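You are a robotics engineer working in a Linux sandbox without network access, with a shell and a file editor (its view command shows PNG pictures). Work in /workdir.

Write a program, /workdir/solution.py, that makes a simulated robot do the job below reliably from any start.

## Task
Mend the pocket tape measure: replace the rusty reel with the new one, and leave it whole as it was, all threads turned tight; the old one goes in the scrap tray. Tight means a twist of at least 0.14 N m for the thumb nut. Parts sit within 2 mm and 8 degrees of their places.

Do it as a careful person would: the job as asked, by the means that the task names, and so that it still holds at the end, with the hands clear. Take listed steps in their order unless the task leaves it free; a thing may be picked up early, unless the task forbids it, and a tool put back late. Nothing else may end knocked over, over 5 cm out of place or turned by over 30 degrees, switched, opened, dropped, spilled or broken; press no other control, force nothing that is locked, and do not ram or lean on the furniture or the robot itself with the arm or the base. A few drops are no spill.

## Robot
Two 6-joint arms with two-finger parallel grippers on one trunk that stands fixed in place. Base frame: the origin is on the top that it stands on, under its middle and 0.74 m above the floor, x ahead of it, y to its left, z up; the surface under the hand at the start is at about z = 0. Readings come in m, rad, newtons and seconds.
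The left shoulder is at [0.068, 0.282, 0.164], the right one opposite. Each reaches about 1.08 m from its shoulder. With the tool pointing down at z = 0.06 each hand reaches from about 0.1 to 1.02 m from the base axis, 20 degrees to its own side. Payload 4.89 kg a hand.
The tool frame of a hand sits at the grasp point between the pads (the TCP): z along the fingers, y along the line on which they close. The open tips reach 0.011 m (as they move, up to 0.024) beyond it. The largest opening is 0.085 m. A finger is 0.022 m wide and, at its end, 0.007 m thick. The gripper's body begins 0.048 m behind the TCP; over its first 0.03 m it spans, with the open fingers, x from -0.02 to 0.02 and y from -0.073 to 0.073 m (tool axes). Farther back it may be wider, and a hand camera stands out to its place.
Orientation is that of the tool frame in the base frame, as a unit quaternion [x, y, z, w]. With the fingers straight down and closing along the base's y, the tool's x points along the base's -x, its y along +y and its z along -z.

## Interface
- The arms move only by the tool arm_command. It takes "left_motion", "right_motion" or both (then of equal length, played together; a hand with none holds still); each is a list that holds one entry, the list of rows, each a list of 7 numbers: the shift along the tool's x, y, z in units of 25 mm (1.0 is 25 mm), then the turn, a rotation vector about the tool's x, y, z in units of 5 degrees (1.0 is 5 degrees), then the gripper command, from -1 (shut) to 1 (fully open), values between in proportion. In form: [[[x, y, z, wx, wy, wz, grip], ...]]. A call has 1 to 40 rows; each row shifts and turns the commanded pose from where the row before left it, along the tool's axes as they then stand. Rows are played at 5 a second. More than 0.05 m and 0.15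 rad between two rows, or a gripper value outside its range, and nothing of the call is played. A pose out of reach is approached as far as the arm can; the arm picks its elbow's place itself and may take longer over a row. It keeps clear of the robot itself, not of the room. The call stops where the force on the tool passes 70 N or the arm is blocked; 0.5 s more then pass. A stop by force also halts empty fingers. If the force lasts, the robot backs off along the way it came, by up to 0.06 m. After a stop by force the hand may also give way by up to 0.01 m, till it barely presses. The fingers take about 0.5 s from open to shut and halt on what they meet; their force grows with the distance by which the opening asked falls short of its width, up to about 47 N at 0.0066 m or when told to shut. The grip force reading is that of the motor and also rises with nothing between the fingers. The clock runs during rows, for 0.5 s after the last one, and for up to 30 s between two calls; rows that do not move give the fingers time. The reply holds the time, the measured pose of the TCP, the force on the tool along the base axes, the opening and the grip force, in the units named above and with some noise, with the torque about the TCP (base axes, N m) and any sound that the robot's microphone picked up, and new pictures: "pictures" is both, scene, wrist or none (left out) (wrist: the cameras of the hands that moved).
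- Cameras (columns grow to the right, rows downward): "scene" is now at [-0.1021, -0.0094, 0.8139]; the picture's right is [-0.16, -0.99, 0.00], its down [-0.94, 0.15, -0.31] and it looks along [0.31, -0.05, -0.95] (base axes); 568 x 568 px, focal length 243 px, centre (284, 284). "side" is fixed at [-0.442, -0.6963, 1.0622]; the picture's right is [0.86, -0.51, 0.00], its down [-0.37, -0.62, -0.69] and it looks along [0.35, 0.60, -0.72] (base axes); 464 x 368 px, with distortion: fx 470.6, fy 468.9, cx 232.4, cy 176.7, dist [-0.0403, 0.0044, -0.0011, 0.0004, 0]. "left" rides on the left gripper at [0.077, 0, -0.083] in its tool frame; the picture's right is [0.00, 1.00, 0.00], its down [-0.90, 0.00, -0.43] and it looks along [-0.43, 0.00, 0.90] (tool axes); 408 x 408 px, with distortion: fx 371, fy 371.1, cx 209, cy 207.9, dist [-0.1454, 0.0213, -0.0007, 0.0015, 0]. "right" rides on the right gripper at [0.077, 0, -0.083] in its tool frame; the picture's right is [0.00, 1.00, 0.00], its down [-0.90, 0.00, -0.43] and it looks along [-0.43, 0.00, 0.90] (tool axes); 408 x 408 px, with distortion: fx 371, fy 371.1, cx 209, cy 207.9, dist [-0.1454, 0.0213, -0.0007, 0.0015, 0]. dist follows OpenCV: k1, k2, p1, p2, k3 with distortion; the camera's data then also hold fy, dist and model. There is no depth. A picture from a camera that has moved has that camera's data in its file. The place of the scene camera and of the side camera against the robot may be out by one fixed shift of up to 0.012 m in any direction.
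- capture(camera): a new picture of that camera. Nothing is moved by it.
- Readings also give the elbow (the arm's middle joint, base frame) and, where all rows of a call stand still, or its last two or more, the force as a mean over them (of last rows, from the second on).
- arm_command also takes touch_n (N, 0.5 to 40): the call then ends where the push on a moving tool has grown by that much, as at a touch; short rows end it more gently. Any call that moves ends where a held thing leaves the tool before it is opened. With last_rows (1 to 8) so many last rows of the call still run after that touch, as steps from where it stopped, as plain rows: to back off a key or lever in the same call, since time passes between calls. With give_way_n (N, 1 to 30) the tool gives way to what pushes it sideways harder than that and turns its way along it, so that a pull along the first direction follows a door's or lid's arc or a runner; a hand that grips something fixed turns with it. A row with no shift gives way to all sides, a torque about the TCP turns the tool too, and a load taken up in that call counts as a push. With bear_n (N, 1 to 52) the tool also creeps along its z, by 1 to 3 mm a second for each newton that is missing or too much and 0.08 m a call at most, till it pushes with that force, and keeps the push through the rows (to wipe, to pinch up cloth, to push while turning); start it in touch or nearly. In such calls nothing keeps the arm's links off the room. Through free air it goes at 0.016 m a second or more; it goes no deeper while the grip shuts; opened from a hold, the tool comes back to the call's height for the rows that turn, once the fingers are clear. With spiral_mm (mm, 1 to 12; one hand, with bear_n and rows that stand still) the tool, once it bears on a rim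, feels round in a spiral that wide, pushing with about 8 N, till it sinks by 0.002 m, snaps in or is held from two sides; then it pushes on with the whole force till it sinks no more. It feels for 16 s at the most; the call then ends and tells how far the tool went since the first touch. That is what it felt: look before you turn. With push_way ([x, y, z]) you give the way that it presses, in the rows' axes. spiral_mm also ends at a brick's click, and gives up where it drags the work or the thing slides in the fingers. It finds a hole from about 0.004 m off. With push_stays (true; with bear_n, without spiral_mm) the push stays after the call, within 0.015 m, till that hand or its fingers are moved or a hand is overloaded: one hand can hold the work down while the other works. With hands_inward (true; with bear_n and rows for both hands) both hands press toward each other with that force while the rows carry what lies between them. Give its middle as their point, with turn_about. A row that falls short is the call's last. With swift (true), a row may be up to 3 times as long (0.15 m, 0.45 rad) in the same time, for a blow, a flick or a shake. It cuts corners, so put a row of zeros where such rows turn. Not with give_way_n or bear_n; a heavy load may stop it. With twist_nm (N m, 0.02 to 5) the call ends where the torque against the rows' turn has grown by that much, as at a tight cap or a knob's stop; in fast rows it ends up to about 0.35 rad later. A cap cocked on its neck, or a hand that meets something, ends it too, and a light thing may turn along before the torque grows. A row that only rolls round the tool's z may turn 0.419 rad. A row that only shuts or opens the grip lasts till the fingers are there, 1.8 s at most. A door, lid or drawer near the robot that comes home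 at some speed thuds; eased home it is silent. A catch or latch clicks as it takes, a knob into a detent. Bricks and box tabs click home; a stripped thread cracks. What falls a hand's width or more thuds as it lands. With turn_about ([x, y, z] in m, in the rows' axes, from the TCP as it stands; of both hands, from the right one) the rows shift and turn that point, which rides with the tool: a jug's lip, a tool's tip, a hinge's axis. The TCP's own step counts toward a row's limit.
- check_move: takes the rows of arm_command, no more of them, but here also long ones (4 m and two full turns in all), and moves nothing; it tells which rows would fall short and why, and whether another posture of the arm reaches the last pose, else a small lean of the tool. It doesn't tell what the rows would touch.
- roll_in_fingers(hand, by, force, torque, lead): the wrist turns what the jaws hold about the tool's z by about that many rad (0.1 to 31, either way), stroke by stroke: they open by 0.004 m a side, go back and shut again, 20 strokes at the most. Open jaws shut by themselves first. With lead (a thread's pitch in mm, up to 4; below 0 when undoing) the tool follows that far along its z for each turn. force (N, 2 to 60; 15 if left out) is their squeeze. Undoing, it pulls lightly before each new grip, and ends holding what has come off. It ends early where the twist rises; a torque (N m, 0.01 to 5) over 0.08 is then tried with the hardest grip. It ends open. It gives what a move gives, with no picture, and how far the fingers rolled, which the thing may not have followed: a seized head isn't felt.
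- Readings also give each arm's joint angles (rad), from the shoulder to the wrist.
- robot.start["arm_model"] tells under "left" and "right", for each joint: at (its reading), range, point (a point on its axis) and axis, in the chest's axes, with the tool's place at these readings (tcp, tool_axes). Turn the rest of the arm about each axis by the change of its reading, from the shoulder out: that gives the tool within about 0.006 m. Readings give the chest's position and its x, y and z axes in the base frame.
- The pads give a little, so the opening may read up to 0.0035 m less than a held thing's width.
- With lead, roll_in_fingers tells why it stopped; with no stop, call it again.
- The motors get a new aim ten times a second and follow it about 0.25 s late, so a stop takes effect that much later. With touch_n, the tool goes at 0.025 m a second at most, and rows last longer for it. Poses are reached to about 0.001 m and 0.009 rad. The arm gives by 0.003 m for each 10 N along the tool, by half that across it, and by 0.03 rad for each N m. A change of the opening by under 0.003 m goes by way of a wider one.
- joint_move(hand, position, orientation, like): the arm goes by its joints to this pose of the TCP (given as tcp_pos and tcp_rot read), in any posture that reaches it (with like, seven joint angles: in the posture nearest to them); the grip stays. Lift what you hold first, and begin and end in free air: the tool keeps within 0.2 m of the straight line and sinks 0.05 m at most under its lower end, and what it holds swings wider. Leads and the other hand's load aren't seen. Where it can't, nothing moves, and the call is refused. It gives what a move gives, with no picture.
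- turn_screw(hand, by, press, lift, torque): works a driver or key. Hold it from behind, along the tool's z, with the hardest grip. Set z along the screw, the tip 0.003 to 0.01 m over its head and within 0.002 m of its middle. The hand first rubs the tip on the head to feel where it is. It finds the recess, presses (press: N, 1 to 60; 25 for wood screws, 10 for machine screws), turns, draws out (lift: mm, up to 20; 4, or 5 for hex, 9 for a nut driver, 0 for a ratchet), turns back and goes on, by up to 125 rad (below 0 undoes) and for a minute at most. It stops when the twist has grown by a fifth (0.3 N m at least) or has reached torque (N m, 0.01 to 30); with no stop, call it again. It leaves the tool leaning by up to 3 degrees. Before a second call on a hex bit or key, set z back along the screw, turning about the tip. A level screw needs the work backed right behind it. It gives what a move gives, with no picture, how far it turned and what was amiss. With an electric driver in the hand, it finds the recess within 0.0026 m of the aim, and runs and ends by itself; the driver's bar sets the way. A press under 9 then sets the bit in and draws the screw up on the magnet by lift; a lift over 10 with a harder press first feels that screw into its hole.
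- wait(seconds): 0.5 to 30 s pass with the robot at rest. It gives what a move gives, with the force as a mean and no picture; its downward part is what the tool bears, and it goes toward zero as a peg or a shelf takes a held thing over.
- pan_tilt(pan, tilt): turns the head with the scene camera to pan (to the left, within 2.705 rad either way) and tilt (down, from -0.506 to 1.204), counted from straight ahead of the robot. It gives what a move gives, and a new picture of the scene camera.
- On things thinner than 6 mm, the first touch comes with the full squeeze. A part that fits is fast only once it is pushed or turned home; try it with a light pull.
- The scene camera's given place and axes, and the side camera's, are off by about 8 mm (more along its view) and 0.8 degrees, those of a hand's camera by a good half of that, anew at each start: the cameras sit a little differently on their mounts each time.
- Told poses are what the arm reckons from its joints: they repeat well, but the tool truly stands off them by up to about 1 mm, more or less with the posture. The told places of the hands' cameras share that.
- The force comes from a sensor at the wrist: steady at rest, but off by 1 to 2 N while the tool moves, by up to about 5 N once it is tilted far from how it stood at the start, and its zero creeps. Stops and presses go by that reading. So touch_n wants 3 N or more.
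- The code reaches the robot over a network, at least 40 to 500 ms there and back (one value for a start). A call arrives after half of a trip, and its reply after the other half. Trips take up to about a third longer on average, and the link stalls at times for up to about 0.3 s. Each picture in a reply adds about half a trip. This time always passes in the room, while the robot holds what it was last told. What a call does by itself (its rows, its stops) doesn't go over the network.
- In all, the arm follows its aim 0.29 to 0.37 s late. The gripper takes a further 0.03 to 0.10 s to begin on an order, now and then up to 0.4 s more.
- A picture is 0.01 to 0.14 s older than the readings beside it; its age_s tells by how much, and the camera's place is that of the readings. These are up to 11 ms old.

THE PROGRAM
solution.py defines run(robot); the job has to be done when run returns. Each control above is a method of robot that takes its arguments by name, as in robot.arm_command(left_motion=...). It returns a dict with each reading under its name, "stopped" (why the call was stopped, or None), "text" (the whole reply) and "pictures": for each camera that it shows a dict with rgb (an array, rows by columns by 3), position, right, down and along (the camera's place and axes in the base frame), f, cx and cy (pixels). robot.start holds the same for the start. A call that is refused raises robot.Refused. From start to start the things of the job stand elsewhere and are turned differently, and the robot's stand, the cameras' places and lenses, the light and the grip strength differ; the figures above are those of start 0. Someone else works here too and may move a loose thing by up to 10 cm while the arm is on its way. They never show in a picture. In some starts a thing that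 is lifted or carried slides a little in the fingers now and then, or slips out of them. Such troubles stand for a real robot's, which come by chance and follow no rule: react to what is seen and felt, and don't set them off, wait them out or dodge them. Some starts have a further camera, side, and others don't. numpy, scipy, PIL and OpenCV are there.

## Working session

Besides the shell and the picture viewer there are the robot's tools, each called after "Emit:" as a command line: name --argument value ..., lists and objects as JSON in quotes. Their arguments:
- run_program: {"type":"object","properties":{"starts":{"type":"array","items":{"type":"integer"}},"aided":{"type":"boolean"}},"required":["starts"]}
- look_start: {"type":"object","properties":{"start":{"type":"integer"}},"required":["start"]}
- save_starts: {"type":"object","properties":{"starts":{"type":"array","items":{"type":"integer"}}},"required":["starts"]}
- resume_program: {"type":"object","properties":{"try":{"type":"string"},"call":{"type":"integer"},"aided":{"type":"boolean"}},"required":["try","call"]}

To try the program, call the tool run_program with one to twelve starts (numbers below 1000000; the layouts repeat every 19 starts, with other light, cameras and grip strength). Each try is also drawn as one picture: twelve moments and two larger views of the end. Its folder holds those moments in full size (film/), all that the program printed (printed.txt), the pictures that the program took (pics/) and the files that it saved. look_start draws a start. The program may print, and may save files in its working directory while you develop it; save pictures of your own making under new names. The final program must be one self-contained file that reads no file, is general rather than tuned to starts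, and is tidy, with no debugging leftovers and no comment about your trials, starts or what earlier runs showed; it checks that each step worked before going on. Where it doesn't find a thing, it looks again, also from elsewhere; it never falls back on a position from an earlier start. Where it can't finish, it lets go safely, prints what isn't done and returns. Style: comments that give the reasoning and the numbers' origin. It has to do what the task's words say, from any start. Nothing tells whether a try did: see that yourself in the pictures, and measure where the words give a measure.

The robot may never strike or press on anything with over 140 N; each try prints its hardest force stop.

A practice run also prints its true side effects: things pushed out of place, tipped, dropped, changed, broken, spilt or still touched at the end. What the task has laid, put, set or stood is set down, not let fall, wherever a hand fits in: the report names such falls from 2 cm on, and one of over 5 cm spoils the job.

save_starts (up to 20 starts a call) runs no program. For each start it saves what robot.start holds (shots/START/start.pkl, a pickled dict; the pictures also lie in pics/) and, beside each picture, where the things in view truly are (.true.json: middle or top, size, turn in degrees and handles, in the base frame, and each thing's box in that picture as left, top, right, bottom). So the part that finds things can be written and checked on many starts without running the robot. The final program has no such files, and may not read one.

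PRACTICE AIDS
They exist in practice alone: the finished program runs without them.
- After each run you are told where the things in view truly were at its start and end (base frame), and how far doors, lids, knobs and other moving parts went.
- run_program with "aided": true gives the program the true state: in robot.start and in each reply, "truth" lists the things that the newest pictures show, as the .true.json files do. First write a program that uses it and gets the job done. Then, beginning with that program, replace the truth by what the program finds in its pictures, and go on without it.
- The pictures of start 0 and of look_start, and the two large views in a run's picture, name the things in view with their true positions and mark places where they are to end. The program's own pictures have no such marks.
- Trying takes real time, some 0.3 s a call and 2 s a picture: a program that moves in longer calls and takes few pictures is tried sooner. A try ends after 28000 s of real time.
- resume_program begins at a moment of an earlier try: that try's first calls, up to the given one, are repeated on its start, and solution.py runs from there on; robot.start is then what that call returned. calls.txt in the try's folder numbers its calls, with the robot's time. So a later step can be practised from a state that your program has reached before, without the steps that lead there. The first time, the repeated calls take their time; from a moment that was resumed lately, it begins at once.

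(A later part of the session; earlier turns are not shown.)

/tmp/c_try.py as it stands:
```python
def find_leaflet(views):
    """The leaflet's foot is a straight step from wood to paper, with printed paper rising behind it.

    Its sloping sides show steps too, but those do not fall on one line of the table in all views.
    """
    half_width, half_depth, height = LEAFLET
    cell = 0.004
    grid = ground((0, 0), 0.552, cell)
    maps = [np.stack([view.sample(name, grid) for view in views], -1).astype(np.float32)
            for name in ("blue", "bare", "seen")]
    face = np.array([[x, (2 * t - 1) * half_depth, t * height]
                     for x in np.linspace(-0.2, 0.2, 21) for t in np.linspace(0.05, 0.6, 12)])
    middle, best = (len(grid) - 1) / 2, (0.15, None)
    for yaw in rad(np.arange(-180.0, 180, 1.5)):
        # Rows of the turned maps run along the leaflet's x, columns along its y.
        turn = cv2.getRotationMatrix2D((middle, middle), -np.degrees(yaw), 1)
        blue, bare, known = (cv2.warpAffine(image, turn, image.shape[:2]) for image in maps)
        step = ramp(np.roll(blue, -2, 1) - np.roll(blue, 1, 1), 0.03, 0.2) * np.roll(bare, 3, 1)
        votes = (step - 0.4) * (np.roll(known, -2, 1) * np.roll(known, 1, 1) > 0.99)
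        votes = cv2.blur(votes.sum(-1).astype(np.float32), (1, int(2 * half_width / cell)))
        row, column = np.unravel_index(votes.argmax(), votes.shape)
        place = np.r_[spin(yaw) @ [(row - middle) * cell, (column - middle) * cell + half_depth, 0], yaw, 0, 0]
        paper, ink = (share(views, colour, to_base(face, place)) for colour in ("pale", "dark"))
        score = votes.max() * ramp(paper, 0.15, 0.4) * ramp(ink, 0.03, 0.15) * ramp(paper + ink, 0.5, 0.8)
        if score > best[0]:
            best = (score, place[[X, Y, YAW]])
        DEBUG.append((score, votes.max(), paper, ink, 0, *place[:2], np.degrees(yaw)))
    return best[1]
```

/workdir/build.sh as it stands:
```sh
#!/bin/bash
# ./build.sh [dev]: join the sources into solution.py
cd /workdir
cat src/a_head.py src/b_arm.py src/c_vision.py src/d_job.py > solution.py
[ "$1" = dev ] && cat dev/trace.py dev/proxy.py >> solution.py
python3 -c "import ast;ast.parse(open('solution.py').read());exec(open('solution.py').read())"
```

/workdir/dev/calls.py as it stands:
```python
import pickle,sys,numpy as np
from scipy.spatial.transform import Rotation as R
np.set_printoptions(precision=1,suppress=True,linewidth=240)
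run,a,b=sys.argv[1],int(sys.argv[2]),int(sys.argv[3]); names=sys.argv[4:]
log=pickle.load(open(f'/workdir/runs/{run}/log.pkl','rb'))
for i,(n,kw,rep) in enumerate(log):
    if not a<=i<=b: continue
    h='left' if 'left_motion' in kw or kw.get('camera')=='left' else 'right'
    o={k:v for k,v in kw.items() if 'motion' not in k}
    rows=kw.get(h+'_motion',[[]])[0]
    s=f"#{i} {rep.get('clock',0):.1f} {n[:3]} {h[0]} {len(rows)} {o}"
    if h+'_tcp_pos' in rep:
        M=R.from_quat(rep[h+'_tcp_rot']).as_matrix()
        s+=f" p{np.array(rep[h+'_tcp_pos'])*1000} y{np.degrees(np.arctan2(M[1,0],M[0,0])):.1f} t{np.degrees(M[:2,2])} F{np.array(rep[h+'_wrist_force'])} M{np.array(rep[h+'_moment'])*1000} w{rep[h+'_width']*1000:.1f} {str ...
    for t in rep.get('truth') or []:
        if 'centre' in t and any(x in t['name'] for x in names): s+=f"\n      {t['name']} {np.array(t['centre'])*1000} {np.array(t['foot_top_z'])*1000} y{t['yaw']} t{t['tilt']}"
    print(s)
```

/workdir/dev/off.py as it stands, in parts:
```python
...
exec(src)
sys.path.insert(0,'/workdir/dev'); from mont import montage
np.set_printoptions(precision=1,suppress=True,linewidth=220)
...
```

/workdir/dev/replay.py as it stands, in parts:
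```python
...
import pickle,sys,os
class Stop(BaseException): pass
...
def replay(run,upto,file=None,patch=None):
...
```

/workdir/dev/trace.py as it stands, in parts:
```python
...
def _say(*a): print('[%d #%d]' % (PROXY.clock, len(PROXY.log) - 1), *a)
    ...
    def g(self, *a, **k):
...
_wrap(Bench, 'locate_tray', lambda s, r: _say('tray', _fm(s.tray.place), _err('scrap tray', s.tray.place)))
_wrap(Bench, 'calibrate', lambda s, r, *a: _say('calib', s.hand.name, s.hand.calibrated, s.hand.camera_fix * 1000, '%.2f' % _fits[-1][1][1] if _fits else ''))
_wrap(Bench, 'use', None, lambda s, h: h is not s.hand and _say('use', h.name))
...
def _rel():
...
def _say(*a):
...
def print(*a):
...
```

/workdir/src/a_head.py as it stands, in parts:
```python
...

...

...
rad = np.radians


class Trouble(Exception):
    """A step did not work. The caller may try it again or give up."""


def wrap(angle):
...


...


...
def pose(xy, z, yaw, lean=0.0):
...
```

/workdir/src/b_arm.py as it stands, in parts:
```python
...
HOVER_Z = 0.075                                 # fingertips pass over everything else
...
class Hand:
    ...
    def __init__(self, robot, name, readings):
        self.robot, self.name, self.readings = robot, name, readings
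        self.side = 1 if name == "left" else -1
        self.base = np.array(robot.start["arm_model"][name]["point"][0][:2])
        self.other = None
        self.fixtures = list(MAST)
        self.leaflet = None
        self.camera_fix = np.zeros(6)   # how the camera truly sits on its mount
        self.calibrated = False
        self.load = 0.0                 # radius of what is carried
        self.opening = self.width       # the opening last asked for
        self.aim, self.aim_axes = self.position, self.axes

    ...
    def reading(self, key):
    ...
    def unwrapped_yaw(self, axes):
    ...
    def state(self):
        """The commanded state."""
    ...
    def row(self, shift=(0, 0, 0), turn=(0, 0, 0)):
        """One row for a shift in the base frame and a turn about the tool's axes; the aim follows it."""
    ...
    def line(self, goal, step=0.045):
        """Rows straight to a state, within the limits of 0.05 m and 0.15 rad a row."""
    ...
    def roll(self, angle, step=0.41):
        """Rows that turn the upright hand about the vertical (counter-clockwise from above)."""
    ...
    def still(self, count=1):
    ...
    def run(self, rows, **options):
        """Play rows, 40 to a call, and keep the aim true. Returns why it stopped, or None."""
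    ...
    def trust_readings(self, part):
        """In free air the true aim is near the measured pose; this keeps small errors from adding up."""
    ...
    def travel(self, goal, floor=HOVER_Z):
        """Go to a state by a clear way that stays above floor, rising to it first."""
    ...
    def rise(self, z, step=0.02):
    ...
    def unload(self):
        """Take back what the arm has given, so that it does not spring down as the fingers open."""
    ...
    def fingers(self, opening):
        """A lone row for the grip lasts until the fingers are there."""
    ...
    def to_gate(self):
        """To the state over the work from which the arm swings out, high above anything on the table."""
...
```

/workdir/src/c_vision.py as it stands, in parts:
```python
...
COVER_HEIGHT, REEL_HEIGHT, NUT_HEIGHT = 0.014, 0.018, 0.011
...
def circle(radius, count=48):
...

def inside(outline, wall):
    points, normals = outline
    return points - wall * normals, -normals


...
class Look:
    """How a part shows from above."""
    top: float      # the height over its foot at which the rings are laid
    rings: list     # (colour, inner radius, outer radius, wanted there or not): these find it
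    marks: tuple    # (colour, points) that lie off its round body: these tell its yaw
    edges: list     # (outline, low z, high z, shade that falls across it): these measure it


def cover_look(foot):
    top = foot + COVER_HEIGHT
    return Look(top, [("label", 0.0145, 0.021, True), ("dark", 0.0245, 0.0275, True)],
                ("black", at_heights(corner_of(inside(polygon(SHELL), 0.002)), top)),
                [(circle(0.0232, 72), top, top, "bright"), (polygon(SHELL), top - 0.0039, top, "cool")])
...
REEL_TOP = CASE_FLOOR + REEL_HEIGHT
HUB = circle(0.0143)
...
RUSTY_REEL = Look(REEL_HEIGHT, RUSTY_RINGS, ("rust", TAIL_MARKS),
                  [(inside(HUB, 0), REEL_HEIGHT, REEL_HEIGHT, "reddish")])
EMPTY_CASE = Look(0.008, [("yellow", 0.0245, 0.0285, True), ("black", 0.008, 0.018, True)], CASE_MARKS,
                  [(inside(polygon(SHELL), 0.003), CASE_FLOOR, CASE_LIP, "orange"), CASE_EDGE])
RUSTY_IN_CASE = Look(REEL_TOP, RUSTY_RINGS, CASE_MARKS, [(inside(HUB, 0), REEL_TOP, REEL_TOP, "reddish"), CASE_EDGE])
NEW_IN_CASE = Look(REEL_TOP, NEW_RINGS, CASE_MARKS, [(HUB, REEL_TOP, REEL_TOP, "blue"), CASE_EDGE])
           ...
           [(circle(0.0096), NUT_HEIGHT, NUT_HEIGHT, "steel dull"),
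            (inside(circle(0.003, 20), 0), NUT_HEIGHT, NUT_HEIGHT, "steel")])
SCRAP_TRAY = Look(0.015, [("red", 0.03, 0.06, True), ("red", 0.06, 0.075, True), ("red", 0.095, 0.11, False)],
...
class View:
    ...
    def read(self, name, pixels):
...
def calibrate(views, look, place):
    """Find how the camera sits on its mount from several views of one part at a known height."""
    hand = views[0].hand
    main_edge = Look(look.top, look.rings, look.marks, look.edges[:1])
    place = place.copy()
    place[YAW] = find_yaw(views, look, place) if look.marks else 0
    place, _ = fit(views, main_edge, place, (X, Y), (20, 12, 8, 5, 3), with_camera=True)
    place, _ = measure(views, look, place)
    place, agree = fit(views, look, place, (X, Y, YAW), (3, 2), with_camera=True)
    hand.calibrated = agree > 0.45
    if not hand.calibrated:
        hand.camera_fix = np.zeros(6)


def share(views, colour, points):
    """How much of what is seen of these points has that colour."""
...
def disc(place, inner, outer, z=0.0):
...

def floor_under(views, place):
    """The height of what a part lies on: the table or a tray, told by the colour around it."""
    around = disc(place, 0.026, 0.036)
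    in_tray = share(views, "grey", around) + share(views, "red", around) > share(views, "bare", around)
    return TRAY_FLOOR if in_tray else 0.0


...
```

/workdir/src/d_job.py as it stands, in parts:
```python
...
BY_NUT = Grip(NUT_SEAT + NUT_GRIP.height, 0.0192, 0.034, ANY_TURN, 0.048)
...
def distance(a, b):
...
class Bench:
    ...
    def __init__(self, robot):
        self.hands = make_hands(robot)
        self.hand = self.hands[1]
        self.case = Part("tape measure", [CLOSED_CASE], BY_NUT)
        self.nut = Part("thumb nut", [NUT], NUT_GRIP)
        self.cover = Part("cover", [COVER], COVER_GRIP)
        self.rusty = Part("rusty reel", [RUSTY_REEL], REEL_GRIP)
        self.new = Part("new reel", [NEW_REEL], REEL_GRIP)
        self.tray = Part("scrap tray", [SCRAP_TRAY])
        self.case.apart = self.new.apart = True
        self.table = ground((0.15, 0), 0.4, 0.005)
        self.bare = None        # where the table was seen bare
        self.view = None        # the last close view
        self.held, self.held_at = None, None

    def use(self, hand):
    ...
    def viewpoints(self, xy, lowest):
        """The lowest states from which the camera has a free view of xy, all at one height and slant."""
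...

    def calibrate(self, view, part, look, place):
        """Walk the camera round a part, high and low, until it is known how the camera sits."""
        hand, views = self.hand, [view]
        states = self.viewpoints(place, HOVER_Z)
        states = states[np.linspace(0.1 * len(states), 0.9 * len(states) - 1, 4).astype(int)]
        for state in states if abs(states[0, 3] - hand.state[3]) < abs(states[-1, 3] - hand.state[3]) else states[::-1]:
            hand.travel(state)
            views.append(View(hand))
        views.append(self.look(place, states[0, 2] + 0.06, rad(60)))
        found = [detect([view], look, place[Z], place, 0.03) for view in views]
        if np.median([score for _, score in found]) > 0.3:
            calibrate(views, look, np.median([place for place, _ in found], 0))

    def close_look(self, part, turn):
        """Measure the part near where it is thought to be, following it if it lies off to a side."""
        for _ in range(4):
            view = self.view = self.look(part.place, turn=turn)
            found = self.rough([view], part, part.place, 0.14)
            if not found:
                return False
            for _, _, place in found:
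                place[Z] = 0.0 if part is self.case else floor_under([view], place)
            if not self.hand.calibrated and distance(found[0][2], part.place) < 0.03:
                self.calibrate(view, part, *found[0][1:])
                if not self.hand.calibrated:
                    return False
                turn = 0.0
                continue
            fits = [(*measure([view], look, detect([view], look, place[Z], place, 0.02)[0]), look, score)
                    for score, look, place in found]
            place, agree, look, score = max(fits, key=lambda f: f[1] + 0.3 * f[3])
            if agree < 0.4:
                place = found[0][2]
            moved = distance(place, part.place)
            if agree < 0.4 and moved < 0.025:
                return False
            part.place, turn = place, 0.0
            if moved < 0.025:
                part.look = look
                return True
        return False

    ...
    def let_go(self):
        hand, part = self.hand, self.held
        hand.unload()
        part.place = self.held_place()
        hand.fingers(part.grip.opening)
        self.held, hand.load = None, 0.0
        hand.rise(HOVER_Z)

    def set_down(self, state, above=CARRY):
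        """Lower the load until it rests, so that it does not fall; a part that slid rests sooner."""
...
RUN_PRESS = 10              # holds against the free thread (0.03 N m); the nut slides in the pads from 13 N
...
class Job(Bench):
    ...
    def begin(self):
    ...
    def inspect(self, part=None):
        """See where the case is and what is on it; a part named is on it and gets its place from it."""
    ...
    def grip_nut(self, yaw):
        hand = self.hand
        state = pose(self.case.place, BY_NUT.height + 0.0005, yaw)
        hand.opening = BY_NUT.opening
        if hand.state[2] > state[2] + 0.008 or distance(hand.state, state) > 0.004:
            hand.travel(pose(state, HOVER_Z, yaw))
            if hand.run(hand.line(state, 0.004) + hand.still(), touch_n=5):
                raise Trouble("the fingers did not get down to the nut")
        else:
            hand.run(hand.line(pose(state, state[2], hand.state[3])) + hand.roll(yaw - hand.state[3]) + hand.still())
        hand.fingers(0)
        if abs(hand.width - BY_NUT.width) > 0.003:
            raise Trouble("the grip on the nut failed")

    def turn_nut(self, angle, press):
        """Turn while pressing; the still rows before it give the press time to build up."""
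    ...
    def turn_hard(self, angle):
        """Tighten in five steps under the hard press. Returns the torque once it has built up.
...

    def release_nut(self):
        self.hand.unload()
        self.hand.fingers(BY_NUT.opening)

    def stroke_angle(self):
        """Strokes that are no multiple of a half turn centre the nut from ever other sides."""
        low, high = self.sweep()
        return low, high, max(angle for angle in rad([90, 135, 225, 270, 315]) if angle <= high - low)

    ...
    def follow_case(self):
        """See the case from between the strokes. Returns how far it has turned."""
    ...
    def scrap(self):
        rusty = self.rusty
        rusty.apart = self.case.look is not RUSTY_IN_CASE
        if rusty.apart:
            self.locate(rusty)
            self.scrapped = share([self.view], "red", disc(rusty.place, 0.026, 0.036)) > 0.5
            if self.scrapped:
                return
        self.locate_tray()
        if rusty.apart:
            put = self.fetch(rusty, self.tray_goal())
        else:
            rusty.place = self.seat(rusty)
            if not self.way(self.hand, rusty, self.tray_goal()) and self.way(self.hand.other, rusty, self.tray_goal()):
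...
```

```bash
cd /workdir; cat dev/proxy.py; cat > /tmp/t4.py <<'E'
import sys; sys.path.insert(0,'/workdir/dev')
from replay import *
import numpy as np, os
os.chdir('/tmp')
def patch(g):
    f=g['Bench'].close_look
    def cl(s,part,turn):
        r=f(s,part,turn)
        if r and part is not s.case:
            v,look=s.view,part.look
            ag=[g['measure']([v],look,g['detect']([v],look,z,part.place,0.02)[0])[1] for z in (0,0.004)]
            rim=max(r_[2] for r_ in look.rings if r_[3]); ar=g['disc'](part.place,rim+.005,rim+.015)
            sh=[g['share']([v],c,ar) for c in ('grey','red','bare')]
            t=g['_tp'](part.name)
            sys.stdout.write('%s %s true z %.0f agree %.2f %.2f  grey/red/bare %.2f %.2f %.2f\n'%(sys.argv[1],part.name,t[2]*1000,*ag,*sh))
        return r
    g['Bench'].close_look=cl
    g['print']=lambda *a:None
replay(sys.argv[1],330,patch=patch)
E
nproc; ls -d runs/018* | xargs -n1 basename | xargs -P 6 -n1 python3 /tmp/t4.py 2>&1 | grep agree | sort -k2,3 -s | cut -c5-
```

```text
import pickle, time, traceback
class Proxy:
    """Development only: records every call and reply."""
    def __init__(s, robot):
        s._r = robot; s.start = robot.start; s.Refused = robot.Refused; s.log = [('start', {}, robot.start)]; s.truth = {}; s.clock = 0
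        s._take(robot.start)
        if 'arm_model' not in s.start: s.start = dict(s.start, arm_model={'left': {'point': [[0.06, 0.42, 0]]}, 'right': {'point': [[0.06, -0.42, 0]]}})
        s.start.setdefault('pictures', {})
    def _take(s, rep):
        s.clock = rep.get('clock', s.clock)
        for t in rep.get('truth') or []:
            if 'centre' in t: s.truth[t['name']] = t
    def __getattr__(s, name):
        def f(**kw):
            rep = getattr(s._r, name)(**kw); s.log.append((name, kw, rep)); s._take(rep); return rep
        return f
    def save(s): pickle.dump(s.log, open('log.pkl', 'wb'))
_run = run
def run(robot):
    global PROXY
    PROXY = Proxy(robot)
    try: _run(PROXY)
    except BaseException: traceback.print_exc(); print(traceback.format_exc())
    finally: PROXY.save()
2
start10 cover true z 0 agree 1.00 0.42  grey/red/bare 0.16 0.00 0.81
start18 cover true z 0 agree 1.00 0.73  grey/red/bare 0.26 0.00 0.69
start18 cover true z 0 agree 0.99 0.41  grey/red/bare 0.12 0.00 0.84
start1 cover true z 0 agree 0.94 0.63  grey/red/bare 0.14 0.00 0.83
start16 cover true z 0 agree 0.93 0.55  grey/red/bare 0.16 0.00 0.73
start16 cover true z 0 agree 1.00 0.45  grey/red/bare 0.23 0.00 0.77
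start17 cover true z 0 agree 0.97 0.65  grey/red/bare 0.16 0.00 0.80
start17 cover true z 0 agree 1.00 0.42  grey/red/bare 0.17 0.00 0.80
start17 cover true z 0 agree 1.00 0.67  grey/red/bare 0.30 0.00 0.70
start17 cover true z 0 agree 1.00 0.37  grey/red/bare 0.23 0.00 0.71
start17 cover true z 0 agree 0.97 0.70  grey/red/bare 0.24 0.00 0.76
start17 cover true z 0 agree 1.00 0.64  grey/red/bare 0.17 0.00 0.78
start17 cover true z 0 agree 0.99 0.66  grey/red/bare 0.28 0.00 0.73
start17 cover true z 0 agree 1.00 0.62  grey/red/bare 0.32 0.00 0.69
start13 cover true z 0 agree 1.00 0.69  grey/red/bare 0.15 0.00 0.80
start13 cover true z 0 agree 0.95 0.40  grey/red/bare 0.16 0.00 0.79
start13 cover true z 0 agree 0.95 0.67  grey/red/bare 0.15 0.00 0.80
start3 cover true z 0 agree 0.97 0.68  grey/red/bare 0.13 0.00 0.86
start5 cover true z 0 agree 1.00 0.75  grey/red/bare 0.17 0.00 0.81
start6 cover true z 0 agree 0.98 0.67  grey/red/bare 0.16 0.00 0.83
start2 cover true z 0 agree 0.98 0.66  grey/red/bare 0.14 0.00 0.84
start7 cover true z 0 agree 0.96 0.43  grey/red/bare 0.13 0.00 0.83
start8 cover true z 0 agree 1.00 0.36  grey/red/bare 0.13 0.00 0.85
start10 new reel true z 0 agree 0.67 0.57  grey/red/bare 0.02 0.00 0.80
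start18 new reel true z 0 agree 0.72 0.52  grey/red/bare 0.00 0.00 0.69
start18 new reel true z 0 agree 0.68 0.54  grey/red/bare 0.01 0.00 0.71
start1 new reel true z 0 agree 0.77 0.66  grey/red/bare 0.00 0.00 0.72
start1 new reel true z 0 agree 0.81 0.69  grey/red/bare 0.00 0.00 0.69
start16 new reel true z 4 agree 0.56 0.85  grey/red/bare 0.58 0.00 0.12
start17 new reel true z 4 agree 0.43 0.73  grey/red/bare 0.69 0.00 0.02
start13 new reel true z 0 agree 0.69 0.69  grey/red/bare 0.00 0.00 0.71
start13 new reel true z 0 agree 0.74 0.49  grey/red/bare 0.00 0.00 0.69
start3 new reel true z 0 agree 0.63 0.49  grey/red/bare 0.00 0.00 0.74
start5 new reel true z 0 agree 0.78 0.69  grey/red/bare 0.01 0.00 0.70
start6 new reel true z 0 agree 0.63 0.65  grey/red/bare 0.00 0.00 0.72
start2 new reel true z 4 agree 0.45 0.64  grey/red/bare 0.69 0.00 0.13
start2 new reel true z 0 agree 0.80 0.72  grey/red/bare 0.00 0.00 0.71
start2 new reel true z 0 agree 0.79 0.60  grey/red/bare 0.00 0.00 0.72
start7 new reel true z 0 agree 0.86 0.62  grey/red/bare 0.00 0.00 0.74
start7 new reel true z 0 agree 0.82 0.72  grey/red/bare 0.00 0.00 0.72
start8 new reel true z 4 agree 0.54 0.92  grey/red/bare 0.57 0.00 0.10
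start8 new reel true z 4 agree 0.34 0.68  grey/red/bare 0.67 0.00 0.08
start8 new reel true z 4 agree 0.47 0.92  grey/red/bare 0.56 0.00 0.09
start8 new reel true z 0 agree 0.84 0.65  grey/red/bare 0.00 0.00 0.72
start10 rusty reel true z 4 agree 0.96 1.00  grey/red/bare 0.05 0.59 0.01
start18 rusty reel true z 4 agree 0.69 1.00  grey/red/bare 0.04 0.70 0.00
start1 rusty reel true z 4 agree 0.62 1.00  grey/red/bare 0.04 0.70 0.00
start16 rusty reel true z 4 agree 0.52 1.00  grey/red/bare 0.03 0.64 0.01
start17 rusty reel true z 4 agree 0.58 1.00  grey/red/bare 0.02 0.70 0.01
start13 rusty reel true z 0 agree 1.00 1.00  grey/red/bare 0.00 0.00 0.75
start13 rusty reel true z 0 agree 1.00 1.00  grey/red/bare 0.00 0.00 0.75
start13 rusty reel true z 0 agree 1.00 1.00  grey/red/bare 0.00 0.01 0.75
start13 rusty reel true z 4 agree 0.65 1.00  grey/red/bare 0.03 0.68 0.01
start3 rusty reel true z 4 agree 0.67 1.00  grey/red/bare 0.02 0.69 0.01
start5 rusty reel true z 4 agree 0.67 1.00  grey/red/bare 0.04 0.69 0.01
start6 rusty reel true z 4 agree 0.71 1.00  grey/red/bare 0.02 0.67 0.01
start2 rusty reel true z 4 agree 1.00 1.00  grey/red/bare 0.04 0.69 0.01
start7 rusty reel true z 4 agree 0.60 1.00  grey/red/bare 0.02 0.70 0.01
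start8 rusty reel true z 4 agree 0.73 1.00  grey/red/bare 0.03 0.66 0.00
start10 thumb nut true z 0 agree 0.91 0.91  grey/red/bare 0.00 0.00 1.00
start18 thumb nut true z 0 agree 0.74 0.94  grey/red/bare 0.00 0.00 1.00
start1 thumb nut true z 0 agree 0.56 0.81  grey/red/bare 0.00 0.00 1.00
start16 thumb nut true z 0 agree 0.93 0.90  grey/red/bare 0.00 0.00 1.00
start13 thumb nut true z 0 agree 0.93 0.79  grey/red/bare 0.13 0.00 0.87
start13 thumb nut true z 0 agree 0.99 0.91  grey/red/bare 0.01 0.00 1.00
start3 thumb nut true z 0 agree 0.91 0.93  grey/red/bare 0.00 0.00 1.00
start5 thumb nut true z 0 agree 0.90 0.78  grey/red/bare 0.00 0.00 1.00
start6 thumb nut true z 0 agree 0.91 0.87  grey/red/bare 0.00 0.00 1.00
start2 thumb nut true z 0 agree 0.91 0.91  grey/red/bare 0.00 0.00 1.00
start2 thumb nut true z 0 agree 0.87 0.99  grey/red/bare 0.00 0.16 0.82
start2 thumb nut true z 0 agree 0.90 0.76  grey/red/bare 0.00 0.14 0.84
start7 thumb nut true z 0 agree 0.91 0.88  grey/red/bare 0.00 0.00 1.00
start8 thumb nut true z 0 agree 0.75 0.84  grey/red/bare 0.00 0.00 1.00
```

```bash
cd /workdir; python3 - <<'E'
def sub(f,a,b,n=1):
    s=open(f).read(); assert s.count(a)>=1,(f,a); assert n==0 or s.count(a)==n,(f,a,s.count(a)); open(f,'w').write(s.replace(a,b))
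V,J,A='src/c_vision.py','src/d_job.py','src/b_arm.py'
s=open(V).read(); t=open('/tmp/c_try.py').read()
t=''.join(l for l in t.splitlines(True) if 'DEBUG' not in l)
open(V,'w').write(s[:s.index('def find_leaflet')]+t+'\n\n')
sub(V,'''def floor_under(views, place):
    """The height of what a part lies on: the table or a tray, told by the colour around it."""
    around = disc(place, 0.026, 0.036)
''','''def around(look, place):
    """Points just outside a part."""
    return disc(place, look.radius + 0.005, look.radius + 0.015)


def floor_under(views, look, place):
    """The height of what a part lies on: the table or a tray, told by the colour around it."""
    points = around(look, place)
''')
sub(V,'''share(views, "grey", around) + share(views, "red", around) > share(views, "bare", around)''','''share(views, "grey", points) + share(views, "red", points) > share(views, "bare", points)''')
sub(V,'''these measure it

''','''these measure it

    @property
    def radius(self):
        return max(outer for _, _, outer, wanted in self.rings if wanted)

''')
sub(V,'''[(inside(HUB, 0), REEL_HEIGHT''','''[(inside(HUB), REEL_HEIGHT''')
sub(V,'''[(inside(HUB, 0), REEL_TOP''','''[(inside(HUB), REEL_TOP''')
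sub(V,'''inside(circle(0.003, 20), 0)''','''inside(circle(0.003, 20))''')
sub(V,'''def inside(outline, wall):
''','''def inside(outline, wall=0.0):
    """The outline moved in by wall, and seen as the edge of a hole."""
''')
sub(V,'''    """Find how the camera sits on its mount from several views of one part at a known height."""
    hand = views[0].hand
''','''    """Find how the camera sits on its mount from several views of one part at a known height."""
    hand = views[0].hand
    before, hand.camera_fix = hand.camera_fix, np.zeros(6)
''')
sub(V,'''    hand.calibrated = agree > 0.45
    if not hand.calibrated:
        hand.camera_fix = np.zeros(6)
''','''    if agree < 0.45:
        hand.camera_fix = before
    return agree >= 0.45
''')
sub(A,'''        self.calibrated = False
''','''        self.calibration = 0.0          # what that knowledge is worth
''')
sub(J,'''    def calibrate(self, view, part, look, place):
        """Walk the camera round a part, high and low, until it is known how the camera sits."""
        hand, views = self.hand, [view]
        states = self.viewpoints(place, HOVER_Z)
        states = states''','''    def calibrate(self, view, look, place):
        """Walk the camera round a part to learn how the camera sits, if that promises to tell much more
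        than is known: a large part and a wide arc tell most. Says whether it did."""
        hand, views = self.hand, [view]
        states = self.viewpoints(place, HOVER_Z)
        worth = look.radius * min(np.ptp(states[:, 3]), rad(200))
        if worth < 1.25 * hand.calibration:
            return False
        states = states''')
sub(J,'''        if np.median([score for _, score in found]) > 0.3:
            calibrate(views, look, np.median([place for place, _ in found], 0))
''','''        if (np.median([score for _, score in found]) > 0.3
                and calibrate(views, look, np.median([place for place, _ in found], 0))):
            hand.calibration = worth
        return True
''')
sub(J,'''        for _ in range(4):
            view = self.view = self.look(part.place, turn=turn)''','''        walked = False
        for _ in range(4):
            view = self.view = self.look(part.place, turn=turn)''')
sub(J,'''            for _, _, place in found:
                place[Z] = 0.0 if part is self.case else floor_under([view], place)
            if not self.hand.calibrated and distance(found[0][2], part.place) < 0.03:
                self.calibrate(view, part, *found[0][1:])
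                if not self.hand.calibrated:
                    return False
                turn = 0.0
                continue
''','''            for _, look, place in found:
                place[Z] = 0.0 if part is self.case else floor_under([view], look, place)
            if not walked and distance(found[0][2], part.place) < 0.03 and self.calibrate(view, *found[0][1:]):
                if not self.hand.calibration:
                    return False
                walked, turn = True, 0.0
                continue
''')
sub(J,'not self.hand.calibrated:\n            self.use','not self.hand.calibration:\n            self.use')
sub(J,'disc(rusty.place, 0.026, 0.036)','around(RUSTY_REEL, rusty.place)',2)
sub(J,'''        hand = self.hand
        hand.opening = 0
        hand.travel(pose(self.case.place, HOVER_Z, np.clip''','''        hand = self.hand
        hand.rise(HOVER_Z)
        hand.opening = 0
        hand.travel(pose(self.case.place, HOVER_Z, np.clip''')
sub(J,'''        if hand.state[2] > state[2] + 0.008 or distance(hand.state, state) > 0.004:
            hand.travel(pose(state, HOVER_Z, yaw))
            if hand.run(hand.line(state, 0.004) + hand.still(), touch_n=5):
                raise Trouble("the fingers did not get down to the nut")
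        else:
            hand.run(hand.line(pose(state, state[2], hand.state[3])) + hand.roll(yaw - hand.state[3]) + hand.still())
        hand.fingers(0)
''','''        above = pose(state, HOVER_Z, hand.state[3])
        if hand.state[2] < HOVER_Z + 0.005 and distance(hand.state, state) < 0.004:
            hand.run(hand.line(above) + hand.roll(yaw - above[3]))
        else:
            hand.travel(pose(state, HOVER_Z, yaw))
        if hand.run(hand.line(state, 0.004) + hand.still(), touch_n=5):
            raise Trouble("the fingers did not get down to the nut")
        hand.fingers(0)
''')
sub(J,'''    def release_nut(self):
        self.hand.unload()
        self.hand.fingers(BY_NUT.opening)
''','''    def release_nut(self):
        """A press leaves the true aim unknown by some mm; in free air the measured pose tells it again."""
        hand = self.hand
        hand.unload()
        hand.fingers(BY_NUT.opening)
        hand.rise(HOVER_Z)
        hand.trust_readings(1)
''')
sub(J,'''        hand.rise(HOVER_Z)
        hand.opening = 0
        hand.travel(pose(self.case.place, HOVER_Z, np.clip''','''        hand.rise(HOVER_Z)
        hand.opening = 0
        hand.travel(pose(self.case.place, HOVER_Z, np.clip''')
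sub('dev/trace.py',"lambda s, r, *a: _say('calib', s.hand.name, s.hand.calibrated,","lambda s, r, *a: r and _say('calib', s.hand.name, '%.3f' % s.hand.calibration,")
E
./build.sh dev; grep -n "follow_case" -A8 src/d_job.py | head -30
```

```text
583:    def follow_case(self):
584-        """See the case from between the strokes. Returns how far it has turned."""
585-        before = self.case.place
586-        place, agree = measure([View(self.hand)], CLOSED_CASE, before)
587-        if agree > 0.4:
588-            self.case.place = place
589-        return abs(wrap(self.case.place[YAW] - before[YAW]))
590-
591-    def screw_home(self):
--
607:                seated = self.follow_case() > rad(30) and self.turns_out < 0.1
608-        self.turns_out = 0.0
609-        if self.touch_nut() > self.nut_top + 0.0013:
610-            self.jammed = True
611-            raise Trouble("the nut does not go down")
612-        # The nut's way down takes the press off it, so each fresh grip brings it a little further.
613-        for grips in range(1, 5):
614-            self.grip_nut(high)
615-            self.twist = self.turn_hard(min(high - low, rad(150))) - self.rub
--
619:            self.follow_case()
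620-        self.shut = True
621-
622-    # ---- the other parts
623-    def take_cover_off(self):
624-        self.cover.place, self.cover.apart = self.seat(self.cover), False
625-        self.move_aside(self.cover, self.case.place, refresh=self.inspect)
626-
627-    def tray_goal(self):
```

```bash
cd /workdir; python3 - <<'E'
def sub(f,a,b,n=1):
    s=open(f).read(); assert s.count(a)>=1,(f,a); assert n==0 or s.count(a)==n,(f,a,s.count(a)); open(f,'w').write(s.replace(a,b))
E
cat > dev/exp_twist.py <<'E'

def _mz(h, n=5):
    out=[]
    for _ in range(n):
        h.readings.update(h.robot.wait(seconds=0.5)); out.append(h.reading('moment')[2])
    return np.mean(out)
def run(robot):
    job=Job(robot); L,R=job.hands
    job.begin(); job.use(L); job.inspect()
    c=job.case.place.copy()
    def rel():
        robot.capture(camera='left'); return _rel()
    def hold():
        lean=rad(58); z=np.array([0,np.sin(lean),-np.cos(lean)]); x=np.array([-1.,0,0]); ax=np.c_[x,np.cross(z,x),z]
        edge=np.r_[job.case.place[:2],0.025]+[0,-0.021,0]
        low=ax[:,1]*(1 if ax[2,1]<0 else -1)
        tcp=edge-0.0247*z-0.007*low
        R.to_gate() if False else None
        R.fingers(0)
        q=Rotation.from_matrix(ax).as_quat().tolist()
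        R.readings.update(robot.joint_move(hand='right',position=[0.25,-0.2,0.3],orientation=q))
        R.aim,R.aim_axes=R.position,R.axes
        def go(p,step=0.02,**o):
            d=p-R.aim; n=int(np.linalg.norm(d)/step)+1
            s=R.run([R.row(d/n) for _ in range(n)]+R.still(),**o); print('R',R.position*1000,R.reading('wrist_force'),s,[l for l in R.readings['text'].splitlines() if 'reach' in l])
        go(tcp+[0,-0.06,0.08]); go(tcp+[0,-0.06,0.008]); go(tcp+[0,0,0.008],0.005,touch_n=5); go(tcp+[0,0,-0.003],0.002); go(tcp+[0,0,-0.007],0.002)
        return lambda: (go(tcp+[0,0,0.008],0.004),go(tcp+[0,-0.08,0.008]),go(tcp+[0,-0.25,0.15]))
    def steps(a,n,stop=9):
        for k in range(n):
            L.run(L.roll(rad(a))); m=_mz(L)-zero
            print('  hand %.1f'%np.degrees(L.unwrapped_yaw(L.axes)),'rel',rel(),'case',PROXY.truth['tape measure case']['yaw'],'Mz %.3f'%m,'w%.1f'%(L.width*1000),L.reading('wrist_force'),L.readings.get('sounds',''))
            if abs(m)>stop: break
    yaws=L.yaws(c,rad(1)); y0=yaws[abs(wrap(yaws-rad(90))).argmin()]
    job.grip_nut(y0-rad(20)); L.fingers(0.026); zero=_mz(L,8); L.fingers(0)
    away=hold()
    print('loosen'); steps(4,5); steps(10,3)
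    print('tighten'); steps(-10,2); steps(-4,20,0.3)
    print('loosen'); steps(4,8); steps(12,4)
    away(); job.release_nut(); job.follow_case()
    R.readings.update(robot.joint_move(hand='right',position=[0.3,-0.45,0.35],orientation=[0,1,0,0])); R.aim,R.aim_axes=R.position,R.axes
    low,high,angle=job.stroke_angle()
    job.grip_nut(high); job.turn_nut(-angle,RUN_PRESS); job.release_nut(); job.follow_case(); _say('10N',rel())
    for k in range(2):
        job.grip_nut(high); job.turn_hard(rad(150)); job.release_nut(); job.follow_case(); _say('hard',rel())
    job.grip_nut(y0+rad(20)); L.fingers(0.026); zero=_mz(L,8); L.fingers(0)
    away=hold()
    print('tighten'); steps(-2,14,0.33)
    away(); job.release_nut()
E
cat src/a_head.py src/b_arm.py src/c_vision.py src/d_job.py dev/trace.py dev/exp_twist.py dev/proxy.py > solution.py
```

```text
(no output)
```

Emit:
run_program --starts '[8]' --aided true

```text
start 8: the program ran to its end; ended at 627 s after 514 calls; force stops 0; side effects: none; picture: runs/019_start8/film.png
truly, at the start (base frame, m): tape measure case middle [0.251, 0.077, 0.017], turned -92.0 degrees; new reel middle [0.088, 0.265, 0.013], turned -102.0 degrees; tape measure cover middle [0.251, 0.077, 0.018], turned -92.0 degrees; thumb nut middle [0.251, 0.078, 0.031], turned -92.0 degrees; scrap tray top [0.132, 0.01, 0.004], turned 92.0 degrees; pocket tape measure leaflet middle [0.426, -0.053, 0.133], turned -89.0 degrees; blue tray middle [0.213, 0.833, 0.015], turned -90.0 degrees
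truly, at the end (base frame, m): tape measure case middle [0.255, 0.077, 0.017], turned 91.0 degrees; new reel middle [0.088, 0.265, 0.013], turned -102.0 degrees; tape measure cover middle [0.255, 0.077, 0.018], turned 91.0 degrees; thumb nut middle [0.255, 0.076, 0.031], turned 58.0 degrees; rusty reel middle [0.258, 0.083, 0.012], turned 91.0 degrees; scrap tray top [0.132, 0.01, 0.004], turned 92.0 degrees; scrap tray middle [0.132, 0.01, 0.013], turned 92.0 degrees; refill tray middle [0.116, 0.244, 0.006], turned -108.0 degrees; pocket tape measure leaflet middle [0.515, -0.09, 0.133], turned -81.0 degrees
```

```bash
cd /workdir; cut -c1-220 runs/019_start8/trace.txt
```

```text
[19 #11] leaflet (428.5 -52.0 0.0 y-90.0) err(2.5 1.0 0.0 y-1.0) [' err(-0.7 -1.4 -', ' err(3.4 -2.3 0.', ' err(-0.1 1.5 0.']
[19 #11] use left
[68 #30] calib left 0.096 [ 2.8 -1.2 -4.1 -0.7 -9.1 -1.9] 0.99
[70 #32] see tape measure CLOSED_CASE (251.4 77.0 0.0 y-92.3) 0.97  err(0.3 -1.3 0.0 y-0.3)
R [250.6 -52.3 155.4] [1.3 0.2 1. ] None ["right hand out of reach, approached as far as the arm can: row 11 (row 11: the arm would meet the robot's body; short by 0.005 m and 0.0 rad)"]
R [250.6 -52.3 155.4] [1.1 0.2 0.7] None ["right hand out of reach, approached as far as the arm can: row 1 (row 1: the arm would meet the robot's body; short by 0.018 m and 0.0 rad)"]
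R [250.7   0.2 156.2] [ 1.2 -0.7  0.9] stopped in row 13 (right hand): the force on the tool changed by as much as was asked (hand on the other arm); the commanded pose now lies on the row's line, as far along as the too
R [251.    1.8  38.7] [1.1 0.8 0.8] None []
R [251.    1.8  35. ] [1.4 0.8 0.6] None []
loosen
  hand 73.6 rel 0 case -85.0 Mz 0.005 w18.3 [-0.6  0.3  0.3] 
  hand 77.9 rel 0 case -81.0 Mz 0.005 w18.3 [0.1 0.2 0.1] 
  hand 81.6 rel 0 case -77.0 Mz 0.007 w18.3 [-0.1 -0.1  0.6] 
  hand 85.5 rel 0 case -73.0 Mz 0.003 w18.3 [ 0.  -0.4 -0.1] 
  hand 89.8 rel 0 case -69.0 Mz 0.007 w18.3 [-0.7 -0.7  0.3] 
  hand 99.7 rel 0 case -59.0 Mz 0.005 w18.3 [-0.6 -0.3  0.1] 
  hand 110.0 rel 1 case -49.0 Mz 0.007 w18.3 [-0.2 -0.8  0.4] 
  hand 119.7 rel 0 case -39.0 Mz -0.011 w18.3 [-0.2  0.   0.6] 
tighten
  hand 109.7 rel 0 case -49.0 Mz 0.014 w18.3 [-1.1 -0.4 -0.1] 
  hand 99.8 rel 0 case -58.0 Mz 0.003 w18.3 [-0.7 -0.7  0.5] 
  hand 95.6 rel 0 case -63.0 Mz -0.005 w18.3 [0.1 0.  0.3] 
  hand 91.8 rel 0 case -66.0 Mz 0.017 w18.3 [-0.5 -0.1  0.2] 
  hand 88.1 rel 0 case -70.0 Mz 0.010 w18.3 [-0.1 -0.3 -0.1] 
  hand 83.7 rel 1 case -75.0 Mz 0.028 w18.3 [-0.5 -0.6  0.2] 
  hand 79.9 rel 0 case -78.0 Mz 0.015 w18.3 [-0.4  0.2 -0.2] 
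  hand 75.7 rel 0 case -82.0 Mz 0.009 w18.3 [-0.1 -0.6  0.1] 
  hand 71.9 rel 0 case -86.0 Mz -0.001 w18.3 [-0.5 -0.2  0.6] 
  hand 67.7 rel 0 case -90.0 Mz 0.022 w18.3 [-0.6 -0.6 -0.1] 
  hand 63.6 rel 1 case -95.0 Mz 0.036 w18.3 [-0.1 -0.3  0.2] 
  hand 59.8 rel 0 case -98.0 Mz 0.019 w18.3 [-0.3 -0.3  0.1] 
  hand 55.8 rel 0 case -102.0 Mz 0.010 w18.3 [-0.2 -0.1  0.8] 
  hand 51.6 rel 1 case -107.0 Mz 0.017 w18.3 [ 0.  -0.5  0.2] 
  hand 47.6 rel 0 case -110.0 Mz 0.003 w18.3 [-0.7 -0.2  0.6] 
  hand 43.6 rel 0 case -114.0 Mz -0.005 w18.3 [ 0.  -0.5  0.3] 
  hand 39.8 rel 0 case -118.0 Mz 0.019 w18.3 [0.1 0.1 0.3] 
  hand 35.5 rel 1 case -123.0 Mz 0.017 w18.3 [ 0.  -0.2  0.8] 
  hand 31.8 rel 0 case -126.0 Mz 0.009 w18.3 [-0.4 -0.4  0.6] 
  hand 27.7 rel 0 case -130.0 Mz 0.022 w18.3 [-0.3 -0.1  0.6] 
  hand 23.8 rel 0 case -134.0 Mz 0.025 w18.3 [-0.8 -0.7  0.2] 
  hand 19.5 rel 0 case -138.0 Mz 0.016 w18.3 [-0.3 -0.3  0.8] 
loosen
  hand 23.8 rel 0 case -134.0 Mz 0.015 w18.3 [-0.7  0.1  0.2] 
  hand 27.5 rel 0 case -130.0 Mz 0.026 w18.3 [ 0.3 -0.5  0. ] 
  hand 31.5 rel 1 case -127.0 Mz 0.007 w18.3 [-0.3 -0.2  0.5] 
  hand 35.7 rel 0 case -122.0 Mz 0.007 w18.3 [ 0.3 -0.3 -0.5] 
  hand 39.6 rel 0 case -118.0 Mz 0.002 w18.3 [-0.3 -0.4  0.6] 
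  hand 43.4 rel 0 case -114.0 Mz 0.002 w18.3 [-0.6  0.  -0.2] 
  hand 47.8 rel 0 case -110.0 Mz 0.022 w18.3 [0.2 0.2 0. ] 
  hand 51.4 rel 1 case -107.0 Mz 0.022 w18.3 [-0.1  0.1 -0.2] 
  hand 63.8 rel 0 case -94.0 Mz 0.016 w18.3 [-0.1  0.5  0.5] 
  hand 75.9 rel 0 case -82.0 Mz 0.011 w18.3 [0.1 0.2 0.8] 
  hand 87.7 rel 0 case -70.0 Mz 0.006 w18.3 [ 0.2  0.4 -0.5] 
  hand 99.5 rel 0 case -58.0 Mz -0.001 w18.3 [0.3 0.6 0. ] 
R [250.7   1.7  49.9] [ 1.2  0.  -0.3] None []
R [250.9 -19.8  50.2] [0.9 0.5 0.4] None ["right hand out of reach, approached as far as the arm can: row 2 (row 2: the arm would meet the robot's body; short by 0.01 m and 0.0 rad)"]
R [251.  -19.7  50.2] [ 0.5 -0.1  0.4] None ["right hand out of reach, approached as far as the arm can: row 1 (row 1: the arm would meet the robot's body; short by 0.018 m and 0.0 rad)"]
   strokes -315:-2
[435 #363] 10N -2
   strokes HARD 0.39@59N:-25
[459 #377] hard -25
   strokes HARD 0.43@56N:-30
[483 #391] hard -30
R [253.3 -23.1 124.9] [ 0.5 -0.4  0.4] None []
R [253.6 -23.1 118.4] [0.9 0.1 0.3] None ["right hand out of reach, approached as far as the arm can: row 1 (row 1: the arm would meet the robot's body; short by 0.011 m and 0.0 rad)"]
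R [253.5  25.7 118.5] [ 0.   0.3 -0.5] stopped in row 13 (right hand): the force on the tool changed by as much as was asked (hand on the other arm); the commanded pose now lies on the row's line, as far along as the too
R [253.5  27.2  39.9] [-0.1  0.   0.7] None []
R [253.3  27.   36.6] [ 0.5 -0.2  2.9] None []
tighten
  hand 107.4 rel -29 case 102.0 Mz 0.049 w19.5 [ 1.4  0.  -0.1] 
  hand 105.7 rel -30 case 101.0 Mz 0.027 w19.5 [ 1.1 -0.1 -0.3] 
  hand 103.8 rel -29 case 99.0 Mz 0.059 w19.5 [1.8 0.5 0.1] 
  hand 101.8 rel -30 case 98.0 Mz 0.054 w19.5 [2.3 0.7 0.1] 
  hand 100.0 rel -30 case 98.0 Mz 0.062 w19.2 [2.6 0.9 0.2] 
  hand 97.7 rel -30 case 98.0 Mz 0.015 w19.2 [ 0.7  0.7 -0.7] 
  hand 95.7 rel -30 case 100.0 Mz -0.024 w18.9 [-0.4 -0.4 -0.4] 
  hand 93.7 rel -30 case 99.0 Mz 0.013 w18.9 [ 0.8 -0.1  0. ] 
  hand 91.8 rel -30 case 97.0 Mz 0.054 w18.9 [2.1 0.7 0.2] 
  hand 89.7 rel -30 case 96.0 Mz 0.067 w18.3 [2.6 0.8 0. ] 
  hand 87.7 rel -31 case 95.0 Mz 0.055 w18.3 [ 2.8  0.  -0.5] 
  hand 85.7 rel -32 case 94.0 Mz 0.041 w18.3 [ 1.6 -0.2  0.2] 
  hand 83.8 rel -32 case 92.0 Mz 0.075 w18.3 [ 2.9  0.  -0.2] 
  hand 81.7 rel -33 case 91.0 Mz 0.063 w18.3 [ 2.9  0.8 -0.4] 
R [253.3  26.8  51.2] [ 0.8  0.  -0.6] None []
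R [253.4 -21.2  51.3] [0.5 0.4 0.2] None ["right hand out of reach, approached as far as the arm can: row 4 (row 4: the arm would meet the robot's body; short by 0.016 m and 0.0 rad)"]
R [253.4 -21.1  51.3] [ 0.4  0.3 -0.2] None ["right hand out of reach, approached as far as the arm can: row 1 (row 1: the arm would meet the robot's body; short by 0.018 m and 0.0 rad)"]
```

```bash
cd /workdir; cat > dev/moves.py <<'E'
"""When did things jump without being held?"""
import pickle,sys,numpy as np
for run in sys.argv[1:]:
    log=pickle.load(open(f'/workdir/runs/{run}/log.pkl','rb')); last={}
    for i,(n,kw,rep) in enumerate(log):
        for t in rep.get('truth') or []:
            if 'centre' not in t: continue
            k=t['name']; c=np.array(t['centre'])
            if k in last and ('tray' in k or 'leaflet' in k) and np.linalg.norm(c-last[k][1])>0.003:
                print(run,k,'#%d->#%d'%(last[k][0],i),last[k][1],c,last[k][2],t['yaw'])
            last[k]=(i,c,t['yaw'])
E
python3 dev/moves.py 019_start8 $(ls runs | grep -e ^018 -e ^010 -e ^014); python3 dev/calls.py 019_start8 33 44 | cut -c1-200
```

```text
019_start8 pocket tape measure leaflet #353->#354 [ 0.426 -0.053  0.133] [ 0.515 -0.09   0.133] -89.0 -81.0
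#33 72.2 arm l 2 {} p[251.2  77.3  75. ] y69.2 t[-0.2  0. ] F[-0.1 -0.6  0.2] M[100. -20.  20.] w34.4 None
#34 74.4 arm l 7 {'touch_n': 5} p[251.5  77.2  54. ] y69.2 t[-0.2  0. ] F[-0.1 -0.3  0.4] M[ 40. -30.  30.] w34.4 None
#35 75.6 arm l 1 {} p[251.4  77.2  54.1] y69.6 t[-0.2  0. ] F[-0.7 -1.   0.9] M[130. -90.  10.] w18.3 None
#36 76.7 arm l 1 {} p[251.4  77.2  54.1] y69.6 t[-0.1  0.1] F[-0.9 -0.7  0.3] M[ 110. -130.   10.] w25.7 None
#37 77.9 wai r 0 {'seconds': 0.5} p[-113.2 -835.4  500.1] y50.1 t[-0.2 -0.1] F[0.4 0.2 0.2] M[-10.  40. -10.] w85.3 None
#38 79.0 wai r 0 {'seconds': 0.5} p[-113.2 -835.4  500.1] y50.1 t[-0.2 -0.1] F[0.1 0.4 0.2] M[-50. -20.  10.] w85.3 None
#39 80.2 wai r 0 {'seconds': 0.5} p[-113.2 -835.4  500.1] y50.1 t[-0.2 -0.1] F[0.3 0.3 0.5] M[-30.  30.  10.] w85.3 None
#40 81.4 wai r 0 {'seconds': 0.5} p[-113.2 -835.4  500. ] y50.1 t[-0.2 -0.1] F[0.2 0.3 0.4] M[-40.   0.  10.] w85.3 None
#41 82.5 wai r 0 {'seconds': 0.5} p[-113.2 -835.4  500. ] y50.1 t[-0.2 -0.1] F[0.2 0.5 0.3] M[-70.  10.   0.] w85.3 None
#42 83.7 wai r 0 {'seconds': 0.5} p[-113.2 -835.4  500. ] y50.1 t[-0.2 -0.1] F[ 0.2 -0.2  0.8] M[ 40.  10. -10.] w85.3 None
#43 84.9 wai r 0 {'seconds': 0.5} p[-113.2 -835.4  500. ] y50.1 t[-0.2 -0.1] F[0.1 0.3 0.5] M[-30. -10.  10.] w85.3 None
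#44 86.0 wai r 0 {'seconds': 0.5} p[-113.2 -835.4  500.1] y50.1 t[-0.2 -0.1] F[0.3 0.3 0.5] M[-50.  30.   0.] w85.3 None
```

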